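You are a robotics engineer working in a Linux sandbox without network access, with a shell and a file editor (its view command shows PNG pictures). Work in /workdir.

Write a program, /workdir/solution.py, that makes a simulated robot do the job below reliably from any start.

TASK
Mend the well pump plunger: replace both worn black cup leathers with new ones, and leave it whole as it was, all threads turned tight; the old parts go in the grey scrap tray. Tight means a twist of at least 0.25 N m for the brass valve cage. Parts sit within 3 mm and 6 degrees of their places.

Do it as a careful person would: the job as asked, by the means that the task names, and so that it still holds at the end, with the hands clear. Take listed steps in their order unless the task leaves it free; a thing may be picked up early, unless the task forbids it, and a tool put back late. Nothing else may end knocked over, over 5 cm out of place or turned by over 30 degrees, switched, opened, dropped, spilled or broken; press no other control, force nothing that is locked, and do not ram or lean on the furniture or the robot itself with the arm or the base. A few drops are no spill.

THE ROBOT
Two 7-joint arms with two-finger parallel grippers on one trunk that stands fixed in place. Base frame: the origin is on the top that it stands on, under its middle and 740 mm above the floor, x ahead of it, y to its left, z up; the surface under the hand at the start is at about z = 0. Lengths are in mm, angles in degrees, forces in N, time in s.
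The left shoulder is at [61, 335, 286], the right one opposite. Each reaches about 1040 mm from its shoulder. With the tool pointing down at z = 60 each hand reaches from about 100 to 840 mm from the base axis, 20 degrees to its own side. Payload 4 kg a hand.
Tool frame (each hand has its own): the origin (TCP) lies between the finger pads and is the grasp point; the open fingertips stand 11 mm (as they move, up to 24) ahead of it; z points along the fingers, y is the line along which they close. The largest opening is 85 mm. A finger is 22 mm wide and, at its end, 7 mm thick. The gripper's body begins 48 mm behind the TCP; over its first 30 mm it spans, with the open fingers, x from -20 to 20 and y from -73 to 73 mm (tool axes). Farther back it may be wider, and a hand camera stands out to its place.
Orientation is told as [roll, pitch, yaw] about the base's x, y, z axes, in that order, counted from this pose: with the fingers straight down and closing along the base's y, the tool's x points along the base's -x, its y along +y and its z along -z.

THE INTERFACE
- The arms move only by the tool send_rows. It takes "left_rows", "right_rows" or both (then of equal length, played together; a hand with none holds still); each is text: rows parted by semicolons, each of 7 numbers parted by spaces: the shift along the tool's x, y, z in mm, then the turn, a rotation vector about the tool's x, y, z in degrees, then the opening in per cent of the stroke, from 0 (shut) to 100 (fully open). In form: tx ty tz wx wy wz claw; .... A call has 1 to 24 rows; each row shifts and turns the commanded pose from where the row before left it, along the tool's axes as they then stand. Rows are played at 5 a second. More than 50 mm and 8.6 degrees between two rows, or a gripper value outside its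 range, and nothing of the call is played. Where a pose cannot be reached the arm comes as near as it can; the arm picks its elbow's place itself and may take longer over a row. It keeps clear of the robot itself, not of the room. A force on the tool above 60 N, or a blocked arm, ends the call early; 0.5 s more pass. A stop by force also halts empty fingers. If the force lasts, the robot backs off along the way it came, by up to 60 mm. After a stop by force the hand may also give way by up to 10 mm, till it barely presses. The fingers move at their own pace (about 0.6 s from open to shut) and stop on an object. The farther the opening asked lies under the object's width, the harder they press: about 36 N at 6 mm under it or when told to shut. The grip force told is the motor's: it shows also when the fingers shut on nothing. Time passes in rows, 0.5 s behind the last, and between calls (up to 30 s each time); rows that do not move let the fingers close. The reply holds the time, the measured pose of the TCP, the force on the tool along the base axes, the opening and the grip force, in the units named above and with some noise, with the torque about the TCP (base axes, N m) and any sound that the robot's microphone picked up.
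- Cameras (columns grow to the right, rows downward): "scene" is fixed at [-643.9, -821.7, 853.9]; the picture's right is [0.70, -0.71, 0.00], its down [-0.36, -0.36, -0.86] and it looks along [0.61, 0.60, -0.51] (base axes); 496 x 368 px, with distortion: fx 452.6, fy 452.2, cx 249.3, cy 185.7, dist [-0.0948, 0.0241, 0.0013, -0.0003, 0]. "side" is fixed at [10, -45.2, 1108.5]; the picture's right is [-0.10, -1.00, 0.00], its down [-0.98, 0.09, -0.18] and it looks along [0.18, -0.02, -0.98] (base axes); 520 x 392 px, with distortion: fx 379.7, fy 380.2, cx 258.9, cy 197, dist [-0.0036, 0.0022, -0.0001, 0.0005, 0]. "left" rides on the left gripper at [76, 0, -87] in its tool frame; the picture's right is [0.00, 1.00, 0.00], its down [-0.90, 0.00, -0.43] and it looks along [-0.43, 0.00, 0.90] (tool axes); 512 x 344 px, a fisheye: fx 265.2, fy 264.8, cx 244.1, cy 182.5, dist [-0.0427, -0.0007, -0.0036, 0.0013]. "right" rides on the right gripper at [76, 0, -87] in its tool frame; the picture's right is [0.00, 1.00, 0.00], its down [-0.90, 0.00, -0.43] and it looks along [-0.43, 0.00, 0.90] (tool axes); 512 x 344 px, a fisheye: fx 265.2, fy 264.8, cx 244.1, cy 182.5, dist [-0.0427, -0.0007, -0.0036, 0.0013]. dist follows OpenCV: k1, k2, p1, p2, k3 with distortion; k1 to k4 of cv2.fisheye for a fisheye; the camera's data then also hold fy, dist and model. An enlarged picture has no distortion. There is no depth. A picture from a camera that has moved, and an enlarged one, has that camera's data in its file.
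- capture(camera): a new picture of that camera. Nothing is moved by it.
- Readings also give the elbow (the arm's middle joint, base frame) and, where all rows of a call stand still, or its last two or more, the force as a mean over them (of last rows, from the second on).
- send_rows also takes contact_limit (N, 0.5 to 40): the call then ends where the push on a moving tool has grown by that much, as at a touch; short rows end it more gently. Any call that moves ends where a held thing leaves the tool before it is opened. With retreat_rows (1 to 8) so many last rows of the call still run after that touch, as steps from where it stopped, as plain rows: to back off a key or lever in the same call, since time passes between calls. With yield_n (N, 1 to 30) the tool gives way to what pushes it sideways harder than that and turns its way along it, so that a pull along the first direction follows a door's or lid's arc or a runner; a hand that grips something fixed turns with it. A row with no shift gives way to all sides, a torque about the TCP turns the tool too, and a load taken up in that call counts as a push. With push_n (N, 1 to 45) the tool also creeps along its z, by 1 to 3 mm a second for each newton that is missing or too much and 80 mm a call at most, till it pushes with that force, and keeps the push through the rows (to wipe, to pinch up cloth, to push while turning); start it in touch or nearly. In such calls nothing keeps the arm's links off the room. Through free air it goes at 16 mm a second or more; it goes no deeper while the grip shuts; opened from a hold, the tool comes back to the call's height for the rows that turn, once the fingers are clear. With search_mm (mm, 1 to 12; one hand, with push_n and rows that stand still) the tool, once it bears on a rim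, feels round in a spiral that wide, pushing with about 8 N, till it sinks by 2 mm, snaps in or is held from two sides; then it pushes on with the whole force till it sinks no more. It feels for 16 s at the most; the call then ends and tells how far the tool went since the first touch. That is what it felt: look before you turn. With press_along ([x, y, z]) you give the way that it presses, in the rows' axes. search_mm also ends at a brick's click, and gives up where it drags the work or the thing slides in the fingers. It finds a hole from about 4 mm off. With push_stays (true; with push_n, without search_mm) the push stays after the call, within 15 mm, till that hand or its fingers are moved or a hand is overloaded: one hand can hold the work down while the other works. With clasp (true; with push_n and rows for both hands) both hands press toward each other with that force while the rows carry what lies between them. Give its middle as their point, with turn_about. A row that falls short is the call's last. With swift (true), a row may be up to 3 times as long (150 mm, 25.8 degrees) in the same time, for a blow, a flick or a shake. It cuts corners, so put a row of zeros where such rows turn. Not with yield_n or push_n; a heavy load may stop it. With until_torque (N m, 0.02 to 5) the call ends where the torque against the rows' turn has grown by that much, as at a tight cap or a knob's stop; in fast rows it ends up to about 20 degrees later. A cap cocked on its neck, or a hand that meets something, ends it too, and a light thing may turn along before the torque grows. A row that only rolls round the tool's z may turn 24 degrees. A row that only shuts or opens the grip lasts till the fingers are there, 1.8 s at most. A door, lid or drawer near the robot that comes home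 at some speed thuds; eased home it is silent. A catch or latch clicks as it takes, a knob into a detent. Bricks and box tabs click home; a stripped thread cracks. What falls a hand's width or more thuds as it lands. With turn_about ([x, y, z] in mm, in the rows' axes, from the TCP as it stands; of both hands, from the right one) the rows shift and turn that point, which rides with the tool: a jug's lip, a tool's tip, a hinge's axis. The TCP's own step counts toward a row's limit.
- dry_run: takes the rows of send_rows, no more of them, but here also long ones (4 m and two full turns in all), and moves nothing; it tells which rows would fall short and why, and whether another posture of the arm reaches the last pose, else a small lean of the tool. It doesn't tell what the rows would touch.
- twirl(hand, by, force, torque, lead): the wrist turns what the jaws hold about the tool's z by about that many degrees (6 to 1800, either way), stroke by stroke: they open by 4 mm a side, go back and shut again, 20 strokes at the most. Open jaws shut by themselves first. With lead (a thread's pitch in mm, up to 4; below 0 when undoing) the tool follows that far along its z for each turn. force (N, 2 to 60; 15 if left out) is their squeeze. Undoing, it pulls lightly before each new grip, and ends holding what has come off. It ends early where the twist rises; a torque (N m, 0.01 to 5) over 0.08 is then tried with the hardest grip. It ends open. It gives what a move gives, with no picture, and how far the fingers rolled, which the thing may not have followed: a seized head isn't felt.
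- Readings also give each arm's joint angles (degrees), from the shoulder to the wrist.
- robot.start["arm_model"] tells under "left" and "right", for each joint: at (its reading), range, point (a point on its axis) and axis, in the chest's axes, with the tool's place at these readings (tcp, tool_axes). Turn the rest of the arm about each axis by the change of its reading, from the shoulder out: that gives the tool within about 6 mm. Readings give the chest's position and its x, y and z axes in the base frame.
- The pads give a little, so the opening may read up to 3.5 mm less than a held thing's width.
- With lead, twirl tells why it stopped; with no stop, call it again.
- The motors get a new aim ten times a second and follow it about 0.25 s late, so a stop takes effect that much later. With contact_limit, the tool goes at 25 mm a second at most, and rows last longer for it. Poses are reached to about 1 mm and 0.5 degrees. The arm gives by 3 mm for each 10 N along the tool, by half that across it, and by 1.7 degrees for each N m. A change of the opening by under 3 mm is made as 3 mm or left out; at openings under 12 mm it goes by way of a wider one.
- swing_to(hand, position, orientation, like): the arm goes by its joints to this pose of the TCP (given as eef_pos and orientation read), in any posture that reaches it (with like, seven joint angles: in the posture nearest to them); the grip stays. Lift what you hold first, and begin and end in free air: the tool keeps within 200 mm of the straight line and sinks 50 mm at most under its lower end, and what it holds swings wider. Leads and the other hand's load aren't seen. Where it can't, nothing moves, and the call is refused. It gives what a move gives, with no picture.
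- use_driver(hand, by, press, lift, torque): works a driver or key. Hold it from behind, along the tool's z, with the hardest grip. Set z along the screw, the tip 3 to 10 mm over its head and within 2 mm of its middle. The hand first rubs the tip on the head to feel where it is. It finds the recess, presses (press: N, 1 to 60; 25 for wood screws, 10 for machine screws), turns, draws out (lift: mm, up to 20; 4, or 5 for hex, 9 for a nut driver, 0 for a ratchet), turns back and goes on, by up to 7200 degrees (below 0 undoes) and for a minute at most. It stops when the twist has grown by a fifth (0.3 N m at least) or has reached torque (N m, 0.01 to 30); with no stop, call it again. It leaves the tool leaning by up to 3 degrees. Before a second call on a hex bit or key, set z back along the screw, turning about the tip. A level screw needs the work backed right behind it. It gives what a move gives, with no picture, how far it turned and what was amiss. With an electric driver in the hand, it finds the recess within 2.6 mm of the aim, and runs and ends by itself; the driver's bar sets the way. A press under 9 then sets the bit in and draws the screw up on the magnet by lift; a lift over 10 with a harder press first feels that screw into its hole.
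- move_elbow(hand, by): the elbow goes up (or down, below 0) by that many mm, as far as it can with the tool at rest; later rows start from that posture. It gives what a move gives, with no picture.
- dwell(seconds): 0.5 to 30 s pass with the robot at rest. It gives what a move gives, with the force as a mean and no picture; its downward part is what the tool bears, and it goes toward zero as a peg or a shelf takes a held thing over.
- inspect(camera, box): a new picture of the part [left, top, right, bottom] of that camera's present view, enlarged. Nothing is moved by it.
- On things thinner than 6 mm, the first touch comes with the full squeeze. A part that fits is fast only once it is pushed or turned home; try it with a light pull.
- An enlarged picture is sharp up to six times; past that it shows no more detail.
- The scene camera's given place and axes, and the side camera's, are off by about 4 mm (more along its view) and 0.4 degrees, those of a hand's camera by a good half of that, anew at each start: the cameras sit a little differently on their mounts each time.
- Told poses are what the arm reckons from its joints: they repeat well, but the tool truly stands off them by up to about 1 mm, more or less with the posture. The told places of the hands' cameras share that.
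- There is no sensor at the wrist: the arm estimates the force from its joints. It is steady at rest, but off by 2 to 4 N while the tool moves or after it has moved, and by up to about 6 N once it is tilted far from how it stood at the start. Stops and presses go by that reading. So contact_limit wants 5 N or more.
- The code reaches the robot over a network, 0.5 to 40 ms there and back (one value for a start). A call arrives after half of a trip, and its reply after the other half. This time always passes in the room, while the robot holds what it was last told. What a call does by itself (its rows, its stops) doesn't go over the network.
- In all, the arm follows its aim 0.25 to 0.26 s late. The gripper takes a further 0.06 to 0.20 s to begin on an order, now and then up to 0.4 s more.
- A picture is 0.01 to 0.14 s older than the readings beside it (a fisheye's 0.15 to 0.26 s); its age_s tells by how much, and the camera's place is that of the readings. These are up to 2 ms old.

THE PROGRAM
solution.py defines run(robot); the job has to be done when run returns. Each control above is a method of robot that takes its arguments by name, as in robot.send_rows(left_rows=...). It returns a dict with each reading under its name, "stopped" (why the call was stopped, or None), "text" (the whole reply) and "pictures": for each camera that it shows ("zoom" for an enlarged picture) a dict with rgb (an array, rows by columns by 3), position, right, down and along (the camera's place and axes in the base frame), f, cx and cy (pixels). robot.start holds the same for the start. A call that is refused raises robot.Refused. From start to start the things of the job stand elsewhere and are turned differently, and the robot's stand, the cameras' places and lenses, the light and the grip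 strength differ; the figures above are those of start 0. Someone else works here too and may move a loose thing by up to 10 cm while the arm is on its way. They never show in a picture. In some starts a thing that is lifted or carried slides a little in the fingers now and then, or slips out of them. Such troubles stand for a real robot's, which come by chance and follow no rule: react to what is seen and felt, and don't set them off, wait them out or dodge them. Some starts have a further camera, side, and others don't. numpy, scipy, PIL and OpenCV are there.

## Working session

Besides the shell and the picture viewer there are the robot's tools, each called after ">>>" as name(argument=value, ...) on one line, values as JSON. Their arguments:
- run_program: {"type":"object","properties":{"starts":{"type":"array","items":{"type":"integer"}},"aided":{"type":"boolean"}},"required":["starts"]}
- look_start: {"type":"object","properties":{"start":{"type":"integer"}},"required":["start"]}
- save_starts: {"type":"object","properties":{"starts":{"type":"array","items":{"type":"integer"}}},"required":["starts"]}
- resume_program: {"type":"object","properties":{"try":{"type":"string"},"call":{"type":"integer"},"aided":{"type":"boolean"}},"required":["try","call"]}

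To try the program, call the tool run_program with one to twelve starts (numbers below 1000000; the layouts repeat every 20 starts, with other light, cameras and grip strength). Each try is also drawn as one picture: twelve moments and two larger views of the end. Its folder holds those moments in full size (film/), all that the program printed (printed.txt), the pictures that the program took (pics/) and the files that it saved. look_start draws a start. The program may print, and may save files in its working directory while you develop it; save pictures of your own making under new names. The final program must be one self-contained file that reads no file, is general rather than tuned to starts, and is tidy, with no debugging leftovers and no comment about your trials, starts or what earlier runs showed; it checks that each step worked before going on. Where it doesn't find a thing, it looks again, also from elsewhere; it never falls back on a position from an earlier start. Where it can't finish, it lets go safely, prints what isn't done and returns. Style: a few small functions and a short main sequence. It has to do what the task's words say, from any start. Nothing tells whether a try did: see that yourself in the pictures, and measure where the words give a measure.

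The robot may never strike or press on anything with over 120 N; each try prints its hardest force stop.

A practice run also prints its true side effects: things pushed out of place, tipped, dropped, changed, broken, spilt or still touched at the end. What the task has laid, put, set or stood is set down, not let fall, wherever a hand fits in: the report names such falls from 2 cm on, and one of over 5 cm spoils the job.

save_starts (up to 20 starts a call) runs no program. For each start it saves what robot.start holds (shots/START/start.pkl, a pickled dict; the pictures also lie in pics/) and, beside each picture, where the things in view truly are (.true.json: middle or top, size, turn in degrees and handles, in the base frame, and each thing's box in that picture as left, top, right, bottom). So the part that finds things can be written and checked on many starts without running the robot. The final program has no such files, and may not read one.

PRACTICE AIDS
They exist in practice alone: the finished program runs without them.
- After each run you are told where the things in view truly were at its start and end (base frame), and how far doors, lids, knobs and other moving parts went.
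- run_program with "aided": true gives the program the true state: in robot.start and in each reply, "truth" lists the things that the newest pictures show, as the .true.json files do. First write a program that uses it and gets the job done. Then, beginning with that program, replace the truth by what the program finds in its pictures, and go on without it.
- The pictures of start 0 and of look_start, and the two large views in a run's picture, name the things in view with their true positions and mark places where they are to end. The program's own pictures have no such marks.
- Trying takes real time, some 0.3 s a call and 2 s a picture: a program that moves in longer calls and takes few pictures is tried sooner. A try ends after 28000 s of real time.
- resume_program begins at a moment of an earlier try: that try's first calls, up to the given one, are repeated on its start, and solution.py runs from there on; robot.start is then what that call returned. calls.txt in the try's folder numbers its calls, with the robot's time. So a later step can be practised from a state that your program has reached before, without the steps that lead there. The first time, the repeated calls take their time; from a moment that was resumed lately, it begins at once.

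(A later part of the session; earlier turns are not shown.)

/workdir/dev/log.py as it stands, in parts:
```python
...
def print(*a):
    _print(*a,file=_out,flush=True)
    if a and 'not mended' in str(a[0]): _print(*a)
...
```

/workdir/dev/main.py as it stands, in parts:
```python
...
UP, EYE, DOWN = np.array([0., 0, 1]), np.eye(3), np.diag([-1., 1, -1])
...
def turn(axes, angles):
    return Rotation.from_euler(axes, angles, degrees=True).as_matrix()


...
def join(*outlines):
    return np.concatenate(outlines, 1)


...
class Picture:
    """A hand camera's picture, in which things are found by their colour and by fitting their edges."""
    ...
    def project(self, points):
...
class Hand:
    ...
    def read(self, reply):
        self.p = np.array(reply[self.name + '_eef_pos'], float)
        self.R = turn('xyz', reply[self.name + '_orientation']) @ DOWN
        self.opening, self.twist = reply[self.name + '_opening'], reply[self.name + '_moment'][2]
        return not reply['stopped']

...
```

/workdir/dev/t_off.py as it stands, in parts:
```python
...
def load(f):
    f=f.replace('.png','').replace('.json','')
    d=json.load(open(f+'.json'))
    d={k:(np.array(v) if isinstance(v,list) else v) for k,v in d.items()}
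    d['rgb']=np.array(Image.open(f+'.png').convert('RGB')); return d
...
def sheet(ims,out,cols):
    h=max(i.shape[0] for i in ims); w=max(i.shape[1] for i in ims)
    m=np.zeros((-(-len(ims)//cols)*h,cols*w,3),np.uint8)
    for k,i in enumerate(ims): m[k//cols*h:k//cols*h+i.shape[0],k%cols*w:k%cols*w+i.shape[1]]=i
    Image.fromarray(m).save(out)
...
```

View /workdir/runs/014_start66/film.png

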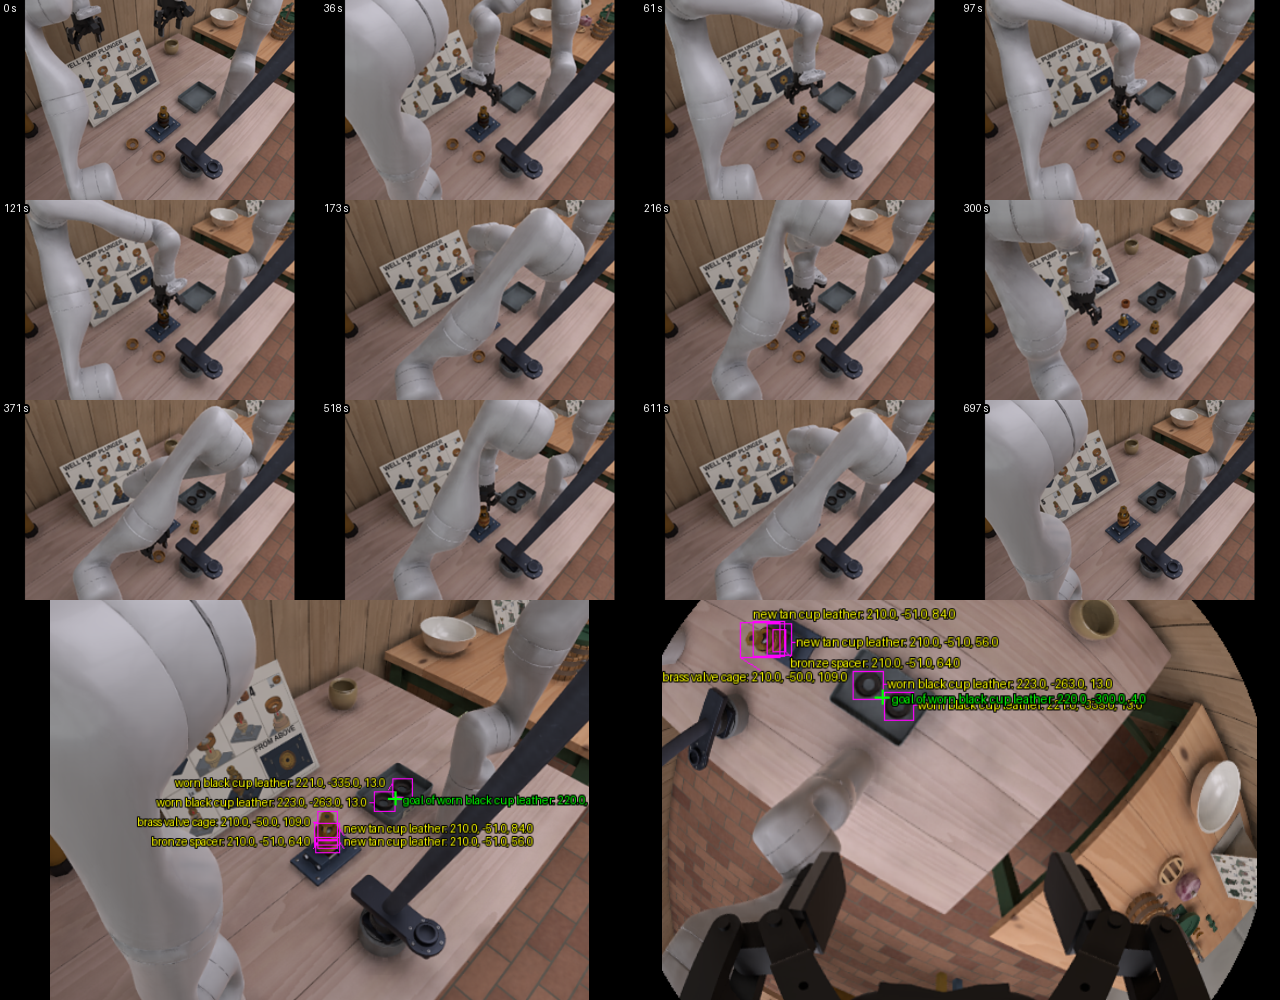

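```bash
cd /workdir && cp dev/main.py dev/main_014.py && cat runs/014_*/printed.txt | head; sed -n '128,142p' runs/013_start52/log.txt | cut -c1-120; grep -n -E '^ *[0-9]+ l (go<rise<take|grip<take|go<carry|go<unscrew)' runs/013_start52/log.txt | cut -c1-130
```

```text
 100 l inspect zoom<look<release_cage
       fit valve cage from [310.3, 0.5, 142.3] -> [310.2, 0.9, 143.0] yaw=-179.2 axis=[0.0, 0.0, 1.0] score=0.80 tint=[0
 101 l roll<grip_cage<unscrew       t=141.6 p=[310.9, 0.5, 149.7] o=[-0.1, -0.2, 0.7] F=[-0.9, 0.6, -0.4] M=[-0.03, 0.0,
 102 l go<lower<grip_cage           t=142.4 p=[309.3, 1.1, 148.4] o=[0.0, -0.2, 0.8] F=[-0.7, 0.2, -0.1] M=[0.02, -0.05,
 104 l grip<grip_cage<unscrew       t=144.5 p=[309.5, 0.0, 150.4] o=[-0.1, -0.3, 0.8] F=[-1.3, -0.8, 2.4] M=[0.13, -0.03
        TRUTH brass valve cage [([310.0, 0.0, 114.0], -89.0, 0)]
 105 l roll<unscrew<take            t=147.2 p=[310.5, -0.0, 151.3] o=[0.2, 0.2, -178.9] F=[-1.7, 0.3, 2.4] M=[0.04, -0.2
        TRUTH brass valve cage [([310.0, 0.0, 115.0], 91.0, 0)]
 106 l grip<release_cage<unscrew    t=148.2 p=[309.3, 0.5, 149.4] o=[-0.3, 0.1, -178.9] F=[-1.8, 0.0, -0.8] M=[0.21, -0.
 108 l inspect zoom<look<release_cage
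       fit valve cage from [310.3, 0.5, 143.0] -> [310.6, 0.9, 144.3] yaw=-178.1 axis=[0.0, 0.0, 1.0] score=0.77 tint=[0
 109 l roll<grip_cage<unscrew       t=152.1 p=[310.8, 0.7, 150.2] o=[0.0, -0.3, 1.6] F=[-1.8, 0.6, 0.1] M=[-0.05, -0.18,
 110 l go<lower<grip_cage           t=152.9 p=[309.0, 0.4, 149.7] o=[0.0, 0.3, 1.7] F=[-1.6, 0.6, 0.1] M=[0.07, -0.19, -
 112 l grip<grip_cage<unscrew       t=155.0 p=[309.1, -0.1, 151.5] o=[0.0, 0.2, 1.7] F=[-1.4, 0.1, 3.3] M=[0.14, -0.16, 
        TRUTH brass valve cage [([310.0, 0.0, 115.0], 92.0, 0)]
145: 114 l go<unscrew<take              t=159.3 p=[310.9, 0.2, 152.5] o=[-0.2, 0.1, -177.7] F=[1.4, -2.3, -2.6] M=[0.05, -0.1, -0.
154: 123 l go<unscrew<take              t=171.8 p=[310.6, 0.1, 153.1] o=[0.0, 0.0, -177.4] F=[-1.0, 1.5, -0.9] M=[-0.23, -0.09, 0.
164: 132 l go<unscrew<take              t=183.9 p=[310.3, 0.8, 160.7] o=[-0.5, 0.1, -177.1] F=[-1.1, 1.1, -4.4] M=[-0.06, -0.13, -
166: 133 l go<rise<take                 t=185.4 p=[310.0, 0.6, 180.6] o=[0.0, -0.1, -177.3] F=[-1.7, -0.1, -3.9] M=[-0.02, -0.13, 
169: 134 l go<carry<put                 t=188.0 p=[310.1, 135.5, 180.0] o=[0.0, 0.1, 105.1] F=[-1.2, 0.1, -2.4] M=[0.22, -0.3, -0.
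202: 154 l grip<take<move               t=209.9 p=[310.6, 1.6, 111.0] o=[0.0, 0.1, 90.3] F=[-0.5, 0.5, -0.1] M=[-0.08, 0.05, 0.03]
204: 155 l go<rise<take                 t=211.7 p=[310.7, 1.4, 139.7] o=[-0.1, 0.1, 90.3] F=[-2.3, 0.5, -1.4] M=[-0.08, -0.22, -0.
207: 156 l go<carry<put                 t=214.0 p=[319.3, -213.8, 137.4] o=[0.2, -0.1, 59.6] F=[-0.9, 1.5, -1.7] M=[-0.17, -0.02, 
212: 160 l go<carry<put                 t=217.2 p=[322.5, -213.7, 139.4] o=[0.1, 0.1, 59.7] F=[-1.3, 1.1, -1.6] M=[-0.2, -0.11, -0
231: 169 l go<carry<put                 t=231.4 p=[322.8, -286.2, 146.0] o=[0.0, -7.7, -134.8] F=[-0.5, 1.0, 0.1] M=[-0.06, 0.02, 
266: 189 l grip<take<move               t=254.9 p=[310.4, 0.4, 90.5] o=[-0.2, 0.0, 89.9] F=[-0.3, 1.7, 0.4] M=[-0.2, 0.09, 0.0] w=
267: 190 l go<rise<take                 t=258.1 p=[310.6, -0.2, 153.5] o=[0.3, 0.1, 90.4] F=[-1.2, -0.2, -3.4] M=[0.05, -0.13, -0.
270: 191 l go<carry<put                 t=259.9 p=[189.6, 76.4, 152.5] o=[-0.2, -0.2, 74.7] F=[0.5, -0.1, -1.4] M=[0.13, -0.03, 0.
303: 211 l grip<take<move               t=281.7 p=[310.0, 0.2, 73.3] o=[-0.2, 0.1, 15.1] F=[-0.3, 0.8, 0.3] M=[0.05, 0.06, 0.15] w
304: 212 l go<rise<take                 t=285.0 p=[309.6, 0.2, 139.0] o=[0.2, 0.1, 15.1] F=[-0.8, 1.1, -1.7] M=[-0.22, 0.02, -0.26
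307: 213 l go<carry<put                 t=287.4 p=[321.7, -213.5, 138.2] o=[-0.1, -0.4, 59.5] F=[-1.2, 1.4, 0.1] M=[-0.18, -0.23, 
311: 217 l go<carry<put                 t=290.5 p=[322.2, -214.6, 138.8] o=[0.1, 0.2, 60.0] F=[-0.6, 0.3, -1.0] M=[0.04, -0.1, 0.0
347: 239 l grip<take<move               t=314.1 p=[213.0, -24.8, 23.6] o=[0.0, 0.5, 15.4] F=[0.5, 1.7, 0.0] M=[-0.16, -0.01, -0.06
348: 240 l go<rise<take                 t=316.0 p=[212.5, -24.5, 139.6] o=[0.0, 0.0, 14.9] F=[-1.6, 0.9, -1.3] M=[-0.05, -0.27, -0
351: 241 l go<carry<put                 t=317.6 p=[310.1, -0.2, 139.4] o=[0.0, -0.1, 14.8] F=[-1.9, -0.7, -1.2] M=[0.18, -0.22, 0.
387: 264 l grip<take<move               t=342.2 p=[189.5, 75.2, 37.5] o=[0.1, -0.1, 74.8] F=[-0.5, 0.8, -0.1] M=[-0.07, -0.12, 0.1
388: 265 l go<rise<take                 t=344.0 p=[189.0, 75.0, 153.2] o=[0.0, 0.1, 74.8] F=[-0.5, 0.2, -3.5] M=[0.11, -0.06, -0.1
391: 266 l go<carry<put                 t=345.9 p=[310.9, 0.6, 153.0] o=[-0.4, 0.4, 89.9] F=[-0.5, 0.9, -3.3] M=[0.0, 0.06, 0.13] 
429: 289 l grip<take<move               t=371.2 p=[371.2, 380.8, 23.0] o=[0.0, 0.0, 150.0] F=[-1.3, 0.8, 1.1] M=[0.07, -0.16, 0.19
431: 290 l go<rise<take                 t=373.1 p=[370.8, 381.2, 139.0] o=[0.0, 0.0, 150.0] F=[-0.3, 1.3, -1.9] M=[-0.06, 0.03, -0
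434: 291 l go<carry<put                 t=377.6 p=[310.5, 0.9, 139.1] o=[0.1, 0.0, 90.1] F=[0.0, 0.5, -1.7] M=[-0.01, 0.09, 0.08] 
467: 312 l grip<take<move               t=399.2 p=[310.6, 134.7, 64.8] o=[0.1, 0.1, 104.7] F=[-1.1, -0.5, 2.6] M=[-0.09, 0.05, 0.0
468: 313 l go<rise<take                 t=401.1 p=[310.7, 134.9, 179.9] o=[0.0, 0.0, 105.2] F=[0.0, 0.4, -3.7] M=[-0.07, 0.09, -0.
471: 314 l go<carry<put                 t=403.6 p=[310.4, 1.3, 179.3] o=[-0.2, 0.0, 89.9] F=[-1.7, 1.7, -3.4] M=[-0.13, -0.18, -0.
```

```bash
cd /workdir && cat > dev/drop.py <<'E'

import os
def run(robot):
    rng=np.random.default_rng(int.from_bytes(os.urandom(4),'little'))
    r=robot.start
    p=np.array(r['left_eef_pos']); R=turn('xyz',r['left_orientation'])@DOWN; w=r['left_opening']
    d=rng.uniform(4,60); a=rng.uniform(0,360); way=turn('z',a)[:,0]
    row=lambda v,c:' '.join(f'{x:.3f}' for x in (*R.T@v,0,0,0,c/.85))
    n=int(d/20)+1
    robot.send_rows(left_rows=';'.join([row(way*d/n,w-9)]*n))
    robot.send_rows(left_rows=row(way*0,w+7))
    robot.dwell(seconds=2)
    r=robot.send_rows(left_rows=';'.join([row(UP*(300-p[2])/5,85)]*5))
    robot.dwell(seconds=.5)
    r=robot.capture(camera='left')
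    print('drop',round(d),round(a),[(t['name'],t['centre'],t['yaw'],t['tilt']) for t in r['truth'] if t['name'] in NAMES[w>45 and 2 or w>35 and 1 or 0]])
NAMES=['brass valve cage','bronze spacer','worn black cup leather']
E
cat dev/main.py dev/drop.py > solution.py
```

```text
(no output)
```

>>> resume_program(try="013_start52", call=133, aided=true)

```text
start 52: the program ran to its end; ended at 193 s after 6 calls; force stops 0; side effects: none; picture: runs/015_start52/film.png
truly, at the start (base frame, mm): new tan cup leather middle [371.0, 379.0, 9.0], turned 48.0 degrees; bronze spacer middle [310.0, 0.0, 64.0], turned -90.0 degrees; new tan cup leather middle [213.0, -25.0, 9.0], turned 31.0 degrees; brass valve cage middle [310.0, 0.0, 109.0], turned -90.0 degrees; worn black cup leather middle [310.0, 0.0, 57.0], turned -90.0 degrees; worn black cup leather middle [310.0, 0.0, 84.0], turned -90.0 degrees; well scrap top [320.0, -250.0, 4.0], turned -90.0 degrees; pump plunger leaflet middle [666.0, -93.0, 133.0], turned -98.0 degrees; grey scrap tray middle [320.0, -250.0, 17.0], turned -90.0 degrees
truly, at the end (base frame, mm): new tan cup leather middle [371.0, 379.0, 9.0], turned 48.0 degrees; bronze spacer middle [310.0, 0.0, 64.0], turned -90.0 degrees; new tan cup leather middle [221.0, -123.0, 9.0], turned -20.0 degrees; brass valve cage middle [194.0, 20.0, 18.0], turned -92.0 degrees; worn black cup leather middle [310.0, 0.0, 57.0], turned -90.0 degrees; worn black cup leather middle [310.0, 0.0, 85.0], turned -90.0 degrees; well scrap top [320.0, -250.0, 4.0], turned -90.0 degrees; grey scrap tray middle [320.0, -250.0, 17.0], turned -90.0 degrees
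drop 50 165 [('brass valve cage', [194.0, 20.0, 18.0], -92.0, 97)]
```

>>> resume_program(try="013_start52", call=133, aided=true)

```text
start 52: the program ran to its end; ended at 193 s after 6 calls; force stops 0; side effects: none; picture: runs/016_start52/film.png
truly, at the start (base frame, mm): new tan cup leather middle [371.0, 379.0, 9.0], turned 48.0 degrees; bronze spacer middle [310.0, 0.0, 64.0], turned -90.0 degrees; new tan cup leather middle [213.0, -25.0, 9.0], turned 31.0 degrees; brass valve cage middle [310.0, 0.0, 109.0], turned -90.0 degrees; worn black cup leather middle [310.0, 0.0, 57.0], turned -90.0 degrees; worn black cup leather middle [310.0, 0.0, 84.0], turned -90.0 degrees; well scrap top [320.0, -250.0, 4.0], turned -90.0 degrees; pump plunger leaflet middle [666.0, -93.0, 133.0], turned -98.0 degrees; grey scrap tray middle [320.0, -250.0, 17.0], turned -90.0 degrees
truly, at the end (base frame, mm): new tan cup leather middle [371.0, 379.0, 9.0], turned 48.0 degrees; bronze spacer middle [310.0, 0.0, 64.0], turned -90.0 degrees; new tan cup leather middle [213.0, -25.0, 9.0], turned 31.0 degrees; brass valve cage middle [302.0, -6.0, 114.0], turned -83.0 degrees; worn black cup leather middle [310.0, 0.0, 57.0], turned -90.0 degrees; worn black cup leather middle [310.0, 0.0, 85.0], turned -87.0 degrees; well scrap top [320.0, -250.0, 4.0], turned -90.0 degrees; grey scrap tray middle [320.0, -250.0, 17.0], turned -90.0 degrees; pump plunger leaflet middle [666.0, -93.0, 133.0], turned -98.0 degrees
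drop 7 233 [('brass valve cage', [302.0, -6.0, 114.0], -83.0, 20)]
```

>>> resume_program(try="013_start52", call=133, aided=true)

```text
start 52: the program ran to its end; ended at 193 s after 6 calls; force stops 0; side effects: none; picture: runs/017_start52/film.png
truly, at the start (base frame, mm): new tan cup leather middle [371.0, 379.0, 9.0], turned 48.0 degrees; bronze spacer middle [310.0, 0.0, 64.0], turned -90.0 degrees; new tan cup leather middle [213.0, -25.0, 9.0], turned 31.0 degrees; brass valve cage middle [310.0, 0.0, 109.0], turned -90.0 degrees; worn black cup leather middle [310.0, 0.0, 57.0], turned -90.0 degrees; worn black cup leather middle [310.0, 0.0, 84.0], turned -90.0 degrees; well scrap top [320.0, -250.0, 4.0], turned -90.0 degrees; pump plunger leaflet middle [666.0, -93.0, 133.0], turned -98.0 degrees; grey scrap tray middle [320.0, -250.0, 17.0], turned -90.0 degrees
truly, at the end (base frame, mm): new tan cup leather middle [371.0, 379.0, 9.0], turned 48.0 degrees; bronze spacer middle [310.0, 0.0, 64.0], turned -90.0 degrees; new tan cup leather middle [213.0, -25.0, 9.0], turned 31.0 degrees; brass valve cage middle [351.0, -137.0, 18.0], turned -121.0 degrees; worn black cup leather middle [310.0, 0.0, 57.0], turned -90.0 degrees; worn black cup leather middle [310.0, 0.0, 85.0], turned -90.0 degrees; well scrap top [321.0, -260.0, 4.0], turned -94.0 degrees; grey scrap tray middle [321.0, -260.0, 17.0], turned -94.0 degrees; pump plunger leaflet middle [666.0, -93.0, 133.0], turned -98.0 degrees
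drop 35 268 [('brass valve cage', [351.0, -137.0, 18.0], -121.0, 98)]
```

>>> resume_program(try="013_start52", call=133, aided=true)

```text
start 52: the program ran to its end; ended at 193 s after 6 calls; force stops 0; side effects: none; picture: runs/018_start52/film.png
truly, at the start (base frame, mm): new tan cup leather middle [371.0, 379.0, 9.0], turned 48.0 degrees; bronze spacer middle [310.0, 0.0, 64.0], turned -90.0 degrees; new tan cup leather middle [213.0, -25.0, 9.0], turned 31.0 degrees; brass valve cage middle [310.0, 0.0, 109.0], turned -90.0 degrees; worn black cup leather middle [310.0, 0.0, 57.0], turned -90.0 degrees; worn black cup leather middle [310.0, 0.0, 84.0], turned -90.0 degrees; well scrap top [320.0, -250.0, 4.0], turned -90.0 degrees; pump plunger leaflet middle [666.0, -93.0, 133.0], turned -98.0 degrees; grey scrap tray middle [320.0, -250.0, 17.0], turned -90.0 degrees
truly, at the end (base frame, mm): new tan cup leather middle [371.0, 379.0, 9.0], turned 48.0 degrees; bronze spacer middle [310.0, 0.0, 64.0], turned -90.0 degrees; new tan cup leather middle [213.0, -25.0, 9.0], turned 31.0 degrees; brass valve cage middle [261.0, -99.0, 22.0], turned 38.0 degrees; worn black cup leather middle [310.0, 0.0, 57.0], turned -90.0 degrees; worn black cup leather middle [310.0, 0.0, 85.0], turned -90.0 degrees; well scrap top [320.0, -250.0, 4.0], turned -90.0 degrees; grey scrap tray middle [320.0, -250.0, 17.0], turned -90.0 degrees; pump plunger leaflet middle [666.0, -93.0, 133.0], turned -98.0 degrees
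drop 25 250 [('brass valve cage', [261.0, -99.0, 22.0], 38.0, 106)]
```

>>> resume_program(try="013_start52", call=155, aided=true)

```text
start 52: the program ran to its end; ended at 219 s after 6 calls; force stops 0; side effects: well worn was dropped, not set down; picture: runs/019_start52/film.png
truly, at the start (base frame, mm): new tan cup leather middle [371.0, 379.0, 9.0], turned 48.0 degrees; bronze spacer middle [310.0, 0.0, 64.0], turned -90.0 degrees; new tan cup leather middle [213.0, -25.0, 9.0], turned 31.0 degrees; brass valve cage middle [310.0, 0.0, 109.0], turned -90.0 degrees; worn black cup leather middle [310.0, 0.0, 57.0], turned -90.0 degrees; worn black cup leather middle [310.0, 0.0, 84.0], turned -90.0 degrees; well scrap top [320.0, -250.0, 4.0], turned -90.0 degrees; pump plunger leaflet middle [666.0, -93.0, 133.0], turned -98.0 degrees; grey scrap tray middle [320.0, -250.0, 17.0], turned -90.0 degrees
truly, at the end (base frame, mm): new tan cup leather middle [371.0, 379.0, 9.0], turned 48.0 degrees; bronze spacer middle [310.0, 0.0, 64.0], turned -90.0 degrees; new tan cup leather middle [213.0, -25.0, 9.0], turned 31.0 degrees; brass valve cage middle [310.0, 135.0, 29.0], turned -165.0 degrees; worn black cup leather middle [310.0, 0.0, 57.0], turned -90.0 degrees; worn black cup leather middle [399.0, 30.0, 9.0], turned -94.0 degrees; well scrap top [320.0, -250.0, 4.0], turned -90.0 degrees; pump plunger leaflet middle [666.0, -93.0, 133.0], turned -98.0 degrees; grey scrap tray middle [320.0, -250.0, 17.0], turned -90.0 degrees
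drop 57 34 [('worn black cup leather', [310.0, 0.0, 57.0], -90.0, 0), ('worn black cup leather', [399.0, 30.0, 9.0], -94.0, 180)]
```

>>> resume_program(try="013_start52", call=155, aided=true)

```text
start 52: the program ran to its end; ended at 219 s after 6 calls; force stops 0; side effects: none; picture: runs/020_start52/film.png
truly, at the start (base frame, mm): new tan cup leather middle [371.0, 379.0, 9.0], turned 48.0 degrees; bronze spacer middle [310.0, 0.0, 64.0], turned -90.0 degrees; new tan cup leather middle [213.0, -25.0, 9.0], turned 31.0 degrees; brass valve cage middle [310.0, 0.0, 109.0], turned -90.0 degrees; worn black cup leather middle [310.0, 0.0, 57.0], turned -90.0 degrees; worn black cup leather middle [310.0, 0.0, 84.0], turned -90.0 degrees; well scrap top [320.0, -250.0, 4.0], turned -90.0 degrees; pump plunger leaflet middle [666.0, -93.0, 133.0], turned -98.0 degrees; grey scrap tray middle [320.0, -250.0, 17.0], turned -90.0 degrees
truly, at the end (base frame, mm): new tan cup leather middle [371.0, 379.0, 9.0], turned 48.0 degrees; bronze spacer middle [310.0, 0.0, 64.0], turned -90.0 degrees; new tan cup leather middle [213.0, -25.0, 9.0], turned 31.0 degrees; brass valve cage middle [310.0, 135.0, 29.0], turned -165.0 degrees; worn black cup leather middle [310.0, 0.0, 57.0], turned -90.0 degrees; worn black cup leather middle [255.0, -18.0, 22.0], turned -90.0 degrees; well scrap top [320.0, -250.0, 4.0], turned -90.0 degrees; grey scrap tray middle [320.0, -250.0, 17.0], turned -90.0 degrees
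drop 59 198 [('worn black cup leather', [310.0, 0.0, 57.0], -90.0, 0), ('worn black cup leather', [255.0, -18.0, 22.0], -90.0, 10)]
```

>>> resume_program(try="013_start52", call=155, aided=true)

```text
start 52: the program ran to its end; ended at 219 s after 6 calls; force stops 0; side effects: none; picture: runs/021_start52/film.png
truly, at the start (base frame, mm): new tan cup leather middle [371.0, 379.0, 9.0], turned 48.0 degrees; bronze spacer middle [310.0, 0.0, 64.0], turned -90.0 degrees; new tan cup leather middle [213.0, -25.0, 9.0], turned 31.0 degrees; brass valve cage middle [310.0, 0.0, 109.0], turned -90.0 degrees; worn black cup leather middle [310.0, 0.0, 57.0], turned -90.0 degrees; worn black cup leather middle [310.0, 0.0, 84.0], turned -90.0 degrees; well scrap top [320.0, -250.0, 4.0], turned -90.0 degrees; pump plunger leaflet middle [666.0, -93.0, 133.0], turned -98.0 degrees; grey scrap tray middle [320.0, -250.0, 17.0], turned -90.0 degrees
truly, at the end (base frame, mm): new tan cup leather middle [371.0, 379.0, 9.0], turned 48.0 degrees; bronze spacer middle [310.0, 0.0, 64.0], turned -90.0 degrees; new tan cup leather middle [213.0, -25.0, 9.0], turned 31.0 degrees; brass valve cage middle [310.0, 135.0, 29.0], turned -165.0 degrees; worn black cup leather middle [310.0, 0.0, 57.0], turned -90.0 degrees; worn black cup leather middle [387.0, 100.0, 9.0], turned 64.0 degrees; well scrap top [320.0, -250.0, 4.0], turned -90.0 degrees; grey scrap tray middle [320.0, -250.0, 17.0], turned -90.0 degrees; pump plunger leaflet middle [666.0, -93.0, 133.0], turned -98.0 degrees
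drop 27 113 [('worn black cup leather', [310.0, 0.0, 57.0], -90.0, 0), ('worn black cup leather', [387.0, 100.0, 9.0], 64.0, 0)]
```

>>> resume_program(try="013_start52", call=190, aided=true)

```text
start 52: the program ran to its end; ended at 265 s after 6 calls; force stops 0; side effects: well worn was dropped, not set down; well worn was dropped, not set down; picture: runs/022_start52/film.png
truly, at the start (base frame, mm): new tan cup leather middle [371.0, 379.0, 9.0], turned 48.0 degrees; bronze spacer middle [310.0, 0.0, 64.0], turned -90.0 degrees; new tan cup leather middle [213.0, -25.0, 9.0], turned 31.0 degrees; brass valve cage middle [310.0, 0.0, 109.0], turned -90.0 degrees; worn black cup leather middle [310.0, 0.0, 57.0], turned -90.0 degrees; worn black cup leather middle [310.0, 0.0, 84.0], turned -90.0 degrees; well scrap top [320.0, -250.0, 4.0], turned -90.0 degrees; pump plunger leaflet middle [666.0, -93.0, 133.0], turned -98.0 degrees; grey scrap tray middle [320.0, -250.0, 17.0], turned -90.0 degrees
truly, at the end (base frame, mm): new tan cup leather middle [371.0, 379.0, 9.0], turned 48.0 degrees; bronze spacer middle [546.0, 0.0, 20.0], turned 5.0 degrees; new tan cup leather middle [213.0, -25.0, 9.0], turned 31.0 degrees; brass valve cage middle [310.0, 135.0, 29.0], turned -165.0 degrees; worn black cup leather middle [537.0, -57.0, 9.0], turned 131.0 degrees; worn black cup leather middle [331.0, -195.0, 13.0], turned -134.0 degrees; well scrap top [320.0, -250.0, 4.0], turned -90.0 degrees; grey scrap tray middle [320.0, -250.0, 17.0], turned -90.0 degrees; pump plunger leaflet middle [666.0, -93.0, 133.0], turned -98.0 degrees
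drop 16 353 [('worn black cup leather', [537.0, -57.0, 9.0], 131.0, 0), ('worn black cup leather', [331.0, -195.0, 13.0], -134.0, 180)]
```

>>> resume_program(try="013_start52", call=190, aided=true)

```text
start 52: the program ran to its end; ended at 265 s after 6 calls; force stops 0; side effects: well worn was dropped, not set down; picture: runs/023_start52/film.png
truly, at the start (base frame, mm): new tan cup leather middle [371.0, 379.0, 9.0], turned 48.0 degrees; bronze spacer middle [310.0, 0.0, 64.0], turned -90.0 degrees; new tan cup leather middle [213.0, -25.0, 9.0], turned 31.0 degrees; brass valve cage middle [310.0, 0.0, 109.0], turned -90.0 degrees; worn black cup leather middle [310.0, 0.0, 57.0], turned -90.0 degrees; worn black cup leather middle [310.0, 0.0, 84.0], turned -90.0 degrees; well scrap top [320.0, -250.0, 4.0], turned -90.0 degrees; pump plunger leaflet middle [666.0, -93.0, 133.0], turned -98.0 degrees; grey scrap tray middle [320.0, -250.0, 17.0], turned -90.0 degrees
truly, at the end (base frame, mm): new tan cup leather middle [371.0, 379.0, 9.0], turned 48.0 degrees; bronze spacer middle [427.0, -1.0, 16.0], turned -110.0 degrees; new tan cup leather middle [213.0, -25.0, 9.0], turned 31.0 degrees; brass valve cage middle [310.0, 135.0, 29.0], turned -165.0 degrees; worn black cup leather middle [425.0, -1.0, 9.0], turned -101.0 degrees; worn black cup leather middle [331.0, -195.0, 13.0], turned -134.0 degrees; well scrap top [320.0, -250.0, 4.0], turned -90.0 degrees; pump plunger leaflet middle [666.0, -93.0, 133.0], turned -98.0 degrees; grey scrap tray middle [320.0, -250.0, 17.0], turned -90.0 degrees
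drop 50 7 [('worn black cup leather', [425.0, -1.0, 9.0], -101.0, 0), ('worn black cup leather', [331.0, -195.0, 13.0], -134.0, 180)]
```

>>> resume_program(try="013_start52", call=190, aided=true)

```text
start 52: the program ran to its end; ended at 265 s after 6 calls; force stops 0; side effects: well worn was dropped, not set down; well worn was dropped, not set down; picture: runs/024_start52/film.png
truly, at the start (base frame, mm): new tan cup leather middle [371.0, 379.0, 9.0], turned 48.0 degrees; bronze spacer middle [310.0, 0.0, 64.0], turned -90.0 degrees; new tan cup leather middle [213.0, -25.0, 9.0], turned 31.0 degrees; brass valve cage middle [310.0, 0.0, 109.0], turned -90.0 degrees; worn black cup leather middle [310.0, 0.0, 57.0], turned -90.0 degrees; worn black cup leather middle [310.0, 0.0, 84.0], turned -90.0 degrees; well scrap top [320.0, -250.0, 4.0], turned -90.0 degrees; pump plunger leaflet middle [666.0, -93.0, 133.0], turned -98.0 degrees; grey scrap tray middle [320.0, -250.0, 17.0], turned -90.0 degrees
truly, at the end (base frame, mm): new tan cup leather middle [371.0, 379.0, 9.0], turned 48.0 degrees; bronze spacer middle [222.0, -75.0, 12.0], turned -111.0 degrees; new tan cup leather middle [213.0, -25.0, 9.0], turned 31.0 degrees; brass valve cage middle [310.0, 135.0, 29.0], turned -165.0 degrees; worn black cup leather middle [282.0, -101.0, 9.0], turned -152.0 degrees; worn black cup leather middle [331.0, -196.0, 13.0], turned -134.0 degrees; well scrap top [320.0, -250.0, 4.0], turned -90.0 degrees; grey scrap tray middle [320.0, -250.0, 17.0], turned -90.0 degrees; pump plunger leaflet middle [666.0, -93.0, 133.0], turned -98.0 degrees
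drop 15 234 [('worn black cup leather', [282.0, -101.0, 9.0], -152.0, 0), ('worn black cup leather', [331.0, -196.0, 13.0], -134.0, 180)]
```

```bash
cd /workdir && grep -E '^ *(186|187|188|189|190) l' runs/013_start52/log.txt | cut -c1-200; grep -A2 -E '^ *(189|190) l' runs/013_start52/log.txt | grep TRUTH; head -5 runs/022_start52/calls.txt; ls runs/022_start52 runs/022_start52/film runs/022_start52/pics; for r in runs/012_* runs/013_*; do awk '/== move spacer/{f=1} f&&/grip<take/{match($0,/p=\[[^]]*\]/); p=substr($0,RSTART,RLENGTH); match($0,/w=[0-9.]+/); print p, substr($0,RSTART,RLENGTH); exit}' $r/log.txt; done
```

```text
 186 l go<take<move                 t=251.3 p=[311.5, -0.1, 118.0] o=[-0.2, -0.1, 89.9] F=[-1.4, 0.6, -0.4] M=[-0.02, -0.18, 0.03] w=54.8 q=[69, 29, 23, 109, -16, 45, 53] 
 187 l go<lower<take                t=252.7 p=[310.5, 1.2, 104.0] o=[0.2, 0.2, 89.9] F=[-0.3, -0.3, 0.4] M=[0.13, -0.02, 0.04] w=54.8 q=[68, 30, 22, 110, -17, 42, 54] 
 188 l go<lower<take                t=254.0 p=[310.6, -0.0, 90.5] o=[0.2, 0.2, 89.9] F=[-0.6, 1.6, 0.4] M=[-0.25, -0.08, 0.14] w=54.8 q=[67, 32, 21, 111, -18, 40, 55] 
 189 l grip<take<move               t=254.9 p=[310.4, 0.4, 90.5] o=[-0.2, 0.0, 89.9] F=[-0.3, 1.7, 0.4] M=[-0.2, 0.09, 0.0] w=38.9 q=[68, 32, 22, 111, -17, 40, 54] 
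 190 l go<rise<take                 t=258.1 p=[310.6, -0.2, 153.5] o=[0.3, 0.1, 90.4] F=[-1.2, -0.2, -3.4] M=[0.05, -0.13, -0.22] w=38.9 q=[70, 26, 25, 107, -14, 51, 51] 
        TRUTH bronze spacer [([310.0, 0.0, 127.0], -89.0, 1)]
1 0.0 s capture
2 0.1 s capture
3 1.1 s send_rows
4 6.0 s swing_to
5 11.3 s swing_to
runs/022_start52:
calls.txt
film
film.png
pics
printed.txt
solution.py

runs/022_start52/film:
00_210s.png
01_210s.png
02_221s.png
03_221s.png
04_234s.png
05_234s.png
06_248s.png
07_248s.png
08_262s.png
09_262s.png
10_265s.png
11_265s.png

runs/022_start52/pics:
234_left.json
234_left.png
p=[210.8, 50.6, 88.9] w=40.8
p=[260.8, 51.1, 88.6] w=38.8
p=[210.7, 0.9, 87.8] w=40.8
p=[310.8, -49.1, 87.6] w=38.7
p=[210.0, -49.3, 89.7] w=40.7
p=[209.8, 51.0, 88.4] w=40.8
p=[259.4, 51.0, 88.0] w=38.8
p=[209.4, -1.1, 89.8] w=40.8
p=[209.2, 48.8, 89.9] w=40.8
p=[210.0, -50.7, 89.8] w=40.7
p=[310.2, 99.1, 89.9] w=38.8
p=[310.4, 0.4, 90.5] w=38.9
p=[260.2, -0.1, 90.0] w=40.8
p=[160.7, 50.0, 90.0] w=40.8
p=[159.7, 48.7, 89.2] w=40.9
p=[309.7, -100.2, 90.0] w=38.9
p=[309.0, 50.0, 90.5] w=38.9
p=[160.7, 49.8, 90.8] w=41.0
p=[310.5, -0.3, 90.1] w=38.9
```

View /workdir/runs/023_start52/film.png

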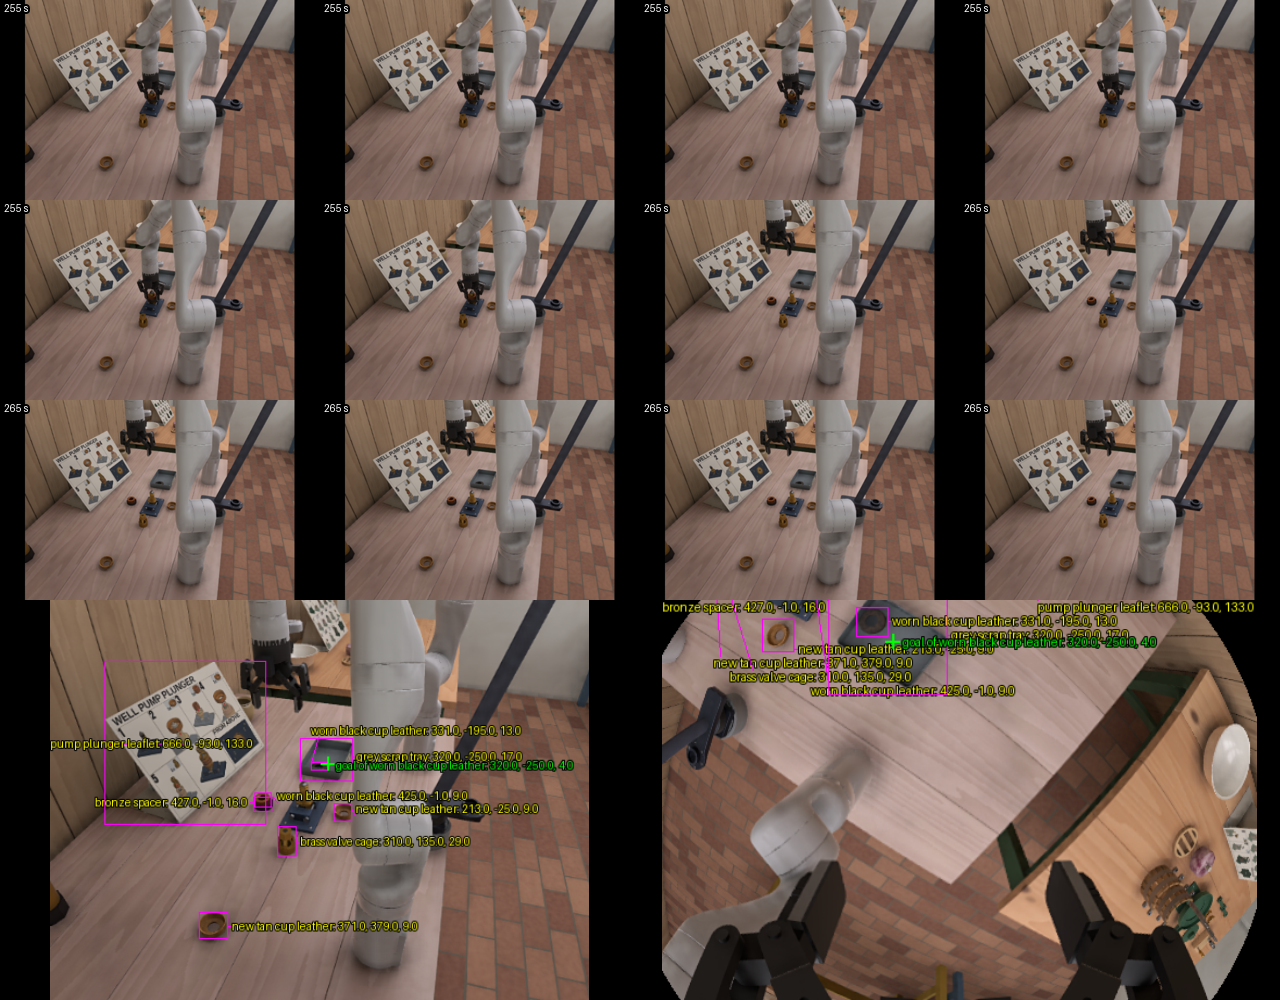

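```bash
cd /workdir && grep -l 'held thing left' runs/0*/log.txt runs/0*/printed.txt 2>/dev/null; for f in $(grep -l 'held thing left' runs/00*/log.txt runs/01[012]*/log.txt runs/00*/printed.txt runs/01[012]*/printed.txt 2>/dev/null); do grep -B5 -A2 'held thing left' $f | sed -e 's/ F=.*q=\[[^]]*\]//' | cut -c1-170; done; for r in runs/014_*; do echo $r $(grep -c capture $r/calls.txt) $(awk '$4=="capture"{printf "%s ",$2}' $r/calls.txt); done; for r in runs/012_* runs/013_*; do grep 'grip<take' $r/log.txt | grep -oE 'w=[0-9.]+' | tr '\n' ' '; echo; done
```

```text
runs/013_start44/log.txt
runs/013_start55/log.txt
runs/013_start57/log.txt
runs/009_start9/printed.txt
l settle   t=283.1 p=[188.9, 316.2, 49.8] o=[-0.1, -29.9, 134.6] ['stops so far: 1, the hardest at 60 N']
l go       t=284.7 p=[188.2, 316.6, 24.4] o=[-0.1, -30.0, 134.7] ['stops so far: 1, the hardest at 60 N']
l grip     t=286.3 p=[188.1, 316.6, 24.4] o=[-0.1, -30.0, 134.7] ['stops so far: 1, the hardest at 60 N']
l lift     t=288.0 p=[187.9, 317.1, 140.7] o=[-0.1, -30.0, 134.7] ['stops so far: 1, the hardest at 60 N']
      TRUTH new tan cup leather [([211.0, 51.0, 57.0], 73.0, 0), ([181.0, 324.0, 125.0], 49.0, 0)]
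l go       t=290.6 p=[200.3, 75.7, 139.2] o=[0.1, -30.0, 69.0] ['heard: thud', 'stops so far: 1, the hardest at 60 N', 'stopped in row 11 (left hand): the held thing left
runs/014_start60 11 0.0 0.1 18.9 22.1 49.4 52.4 213.3 272.2 613.1 616.5 620.1
runs/014_start61 11 0.0 0.1 16.5 19.9 47.8 51.0 213.4 270.5 594.1 597.5 601.1
runs/014_start62 11 0.0 0.1 15.5 18.7 45.7 48.9 209.3 266.8 585.2 588.5 592.2
runs/014_start63 11 0.0 0.1 16.3 19.7 47.3 50.4 211.5 265.3 641.4 644.8 648.4
runs/014_start64 11 0.0 0.1 18.6 21.9 49.3 52.4 216.4 271.7 608.2 611.6 614.9
runs/014_start65 11 0.0 0.1 15.2 18.4 45.6 48.7 211.6 278.5 628.4 631.8 635.3
runs/014_start66 13 0.0 0.0 16.4 19.8 47.4 50.4 225.5 283.6 308.6 669.6 682.0 686.3 689.9
runs/014_start67 11 0.1 0.1 18.1 21.4 49.5 52.7 219.8 276.8 624.3 627.7 631.5
runs/014_start68 11 0.0 0.1 17.3 20.5 47.7 50.8 214.0 270.1 589.2 592.4 595.8
runs/014_start72 12 0.0 0.1 17.0 20.3 49.3 52.4 215.1 271.3 628.6 642.3 646.3 649.8
w=50.9 w=40.8 w=49.2 w=50.4 w=40.8 w=49.2 w=25.9 
w=48.4 w=38.8 w=49.2 w=49.2 w=32.0 w=54.8 w=40.4 w=49.6 w=26.0 
w=50.8 w=40.8 w=49.1 w=48.5 w=39.3 w=50.8 w=26.0 

w=48.4 w=38.7 w=49.1 w=50.1 w=40.8 w=50.4 w=26.0 
w=50.8 w=40.7 w=49.1 w=50.8 w=40.7 w=50.4 w=26.0 
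w=50.8 w=40.8 w=49.2 w=48.4 w=40.8 w=42.0 w=64.8 w=50.8 w=26.0 
w=48.4 w=38.8 w=48.7 w=42.8 w=65.1 w=50.5 w=40.9 w=49.6 w=26.0 
w=50.8 w=40.8 w=49.2 w=50.8 w=40.8 w=54.8 w=40.8 w=49.2 w=26.0 
w=50.8 w=40.8 w=49.2 w=48.8 w=39.6 w=50.0 w=26.0 
w=50.8 w=40.7 w=49.0 w=49.7 w=40.7 w=50.4 w=25.9 
w=48.4 w=38.8 w=49.2 w=50.4 w=38.8 w=48.8 w=26.0 
w=48.5 w=38.9 w=49.2 w=50.7 w=38.9 w=49.6 w=25.9 w=50.7 w=48.5 
w=50.9 w=40.8 w=49.2 w=48.7 w=40.8 w=48.7 w=25.9 
w=50.9 w=40.8 w=49.2 w=50.9 w=40.8 w=49.6 w=25.9 
w=50.8 w=40.9 w=49.3 w=48.7 w=40.9 w=50.8 w=50.8 w=26.0 
w=48.4 w=38.9 w=49.1 w=50.8 w=38.9 w=48.8 w=26.5 
w=48.5 w=38.9 w=54.8 w=40.3 w=49.2 w=49.6 w=40.3 w=50.7 w=25.9 
w=50.7 w=41.0 w=49.1 w=50.3 w=41.0 w=50.3 w=26.1 
w=48.3 w=38.9 w=49.1 w=48.7 w=38.9 w=50.8 w=26.0 
```

```bash
cd /workdir && cat > dev/t21.py <<'E'
import sys,glob,re; sys.path.insert(0,'/workdir/dev')
from main import *
from t_off import load,sheet
ims=[]
for r in range(15,25):
    d=f'runs/{r:03d}_start52'; f=sorted(glob.glob(d+'/pics/*left.png'))[-1]
    pic=Picture(load(f)); t=eval(open(d+'/printed.txt').read().split(' ',3)[3].split('\n')[0])
    c=np.array(t[-1][1] if r<22 else t[0][1])
    u,v=pic.project(c); h=55
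    im=cv2.getRectSubPix(pic.data['rgb'],(2*h,2*h),(float(u),float(v)))
    ims.append(cv2.resize((255*(im/255.)**.7).astype(np.uint8),None,fx=2.6,fy=2.6,interpolation=cv2.INTER_CUBIC))
sheet(ims,'pics/a.png',5)
E
python dev/t21.py
```

```text
(no output)
```

View /workdir/pics/a.png

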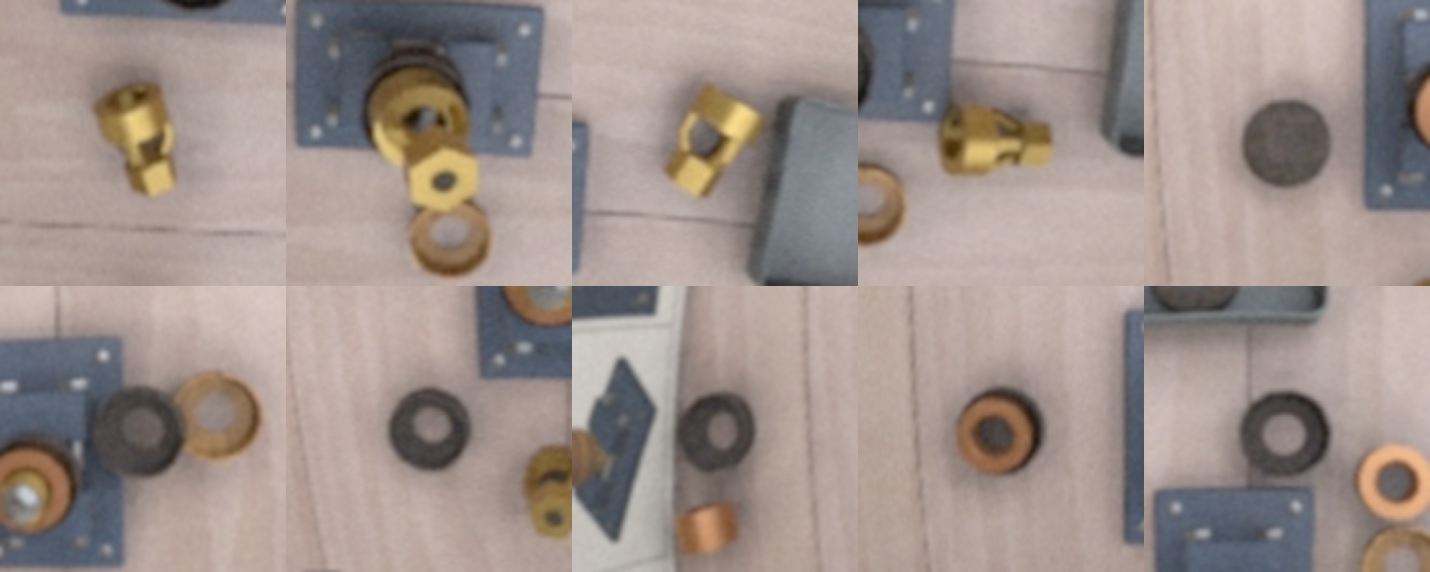

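```bash
cd /workdir && cat > dev/states.py <<'E'
import re,glob,json
out={}
for f in sorted(glob.glob('runs/01[23]_*/log.txt')):
    L=open(f).read().split('\n'); cal=[]; seen={}; last=None
    for l in L:
        m=re.match(r'  -> calibrate (.*)',l)
        if m: cal.append(eval(m[1]))
        m=re.match(r' +fit (vise|scrap tray|new leather) from .* -> (\[.*?\]) yaw=(\S+)',l)
        if m: last=(m[1],eval(m[2]),float(m[3])); seen.setdefault('first_'+m[1],last[1:])
        if l.startswith('== find'): cur=l[8:]
        if l.startswith('  -> find found'): seen.setdefault(cur,[]).append(last[1:] if cur!='vise' else seen['first_vise'])
        m=re.match(r' *(\d+) ([lr]) go<rise<take +t=(\S+)',l)
        if m:
            out[f[5:16]]=dict(call=int(m[1]),hand=m[2],t=float(m[3]),cal=cal,vise=seen['vise'][0],tray=seen['scrap tray'][0],new=seen['new leather'][:2]); break
json.dump(out,open('dev/states.json','w'))
for k,v in out.items(): print(k,v['call'],v['hand'],v['t'],v['vise'])
E
python dev/states.py; sed -n 1,3p runs/015_start52/printed.txt; python - <<'E'
import pickle
s=pickle.load(open('/workdir/shots/0/start.pkl','rb')); print(s.keys())
E
```

```text
012_start41 205 l 281.1 ([208.8, 49.4, 8.0], 0.5)
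012_start42 151 l 209.8 ([261.2, 52.5, 8.0], -0.0)
012_start43 161 l 218.7 ([212.5, 0.0, 8.0], -0.0)
012_start45 143 l 196.6 ([306.9, -51.9, 8.0], -0.0)
012_start46 142 l 200.9 ([207.5, -46.9, 8.0], -0.0)
012_start47 170 l 230.3 ([208.1, 50.6, 8.0], -0.0)
012_start48 142 l 194.1 ([258.1, 52.5, 8.0], -0.0)
013_start44 133 l 185.9 ([211.2, 1.9, 8.0], -0.0)
013_start49 134 l 182.1 ([206.2, 49.4, 8.0], -0.0)
013_start50 135 l 192.3 ([210.6, -47.5, 8.0], -0.0)
013_start51 135 l 187.9 ([308.8, 97.5, 8.0], -0.0)
013_start52 133 l 185.4 ([309.4, 1.2, 8.0], -0.0)
013_start53 135 l 180.9 ([261.2, 0.6, 8.0], -0.0)
013_start54 134 l 182.6 ([157.5, 51.2, 8.0], -0.0)
013_start55 134 l 191.6 ([158.1, 48.8, 8.0], -0.0)
013_start56 135 l 192.2 ([306.9, -96.9, 8.0], -0.0)
013_start57 134 l 185.3 ([305.6, 51.9, 8.0], -0.5)
013_start58 133 l 188.9 ([160.6, 52.5, 8.0], -0.0)
013_start59 143 l 192.9 ([308.1, -1.2, 8.0], -0.0)
drop 50 165 [('brass valve cage', [194.0, 20.0, 18.0], -92.0, 97)]
dict_keys(['stopped', 'text', 't', 'left_eef_pos', 'left_orientation', 'left_wrist_force', 'left_moment', 'left_opening', 'left_grasp_force', 'left_joint angles', 'left_elbow', 'right_eef_pos', 'right_orientation', 'right_wrist_force', 'right_moment', 'right_opening', 'right_grasp_force', 'right_joint angles', 'right_elbow', 'chest position', 'chest axes', 'pictures', 'arm_model'])
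```

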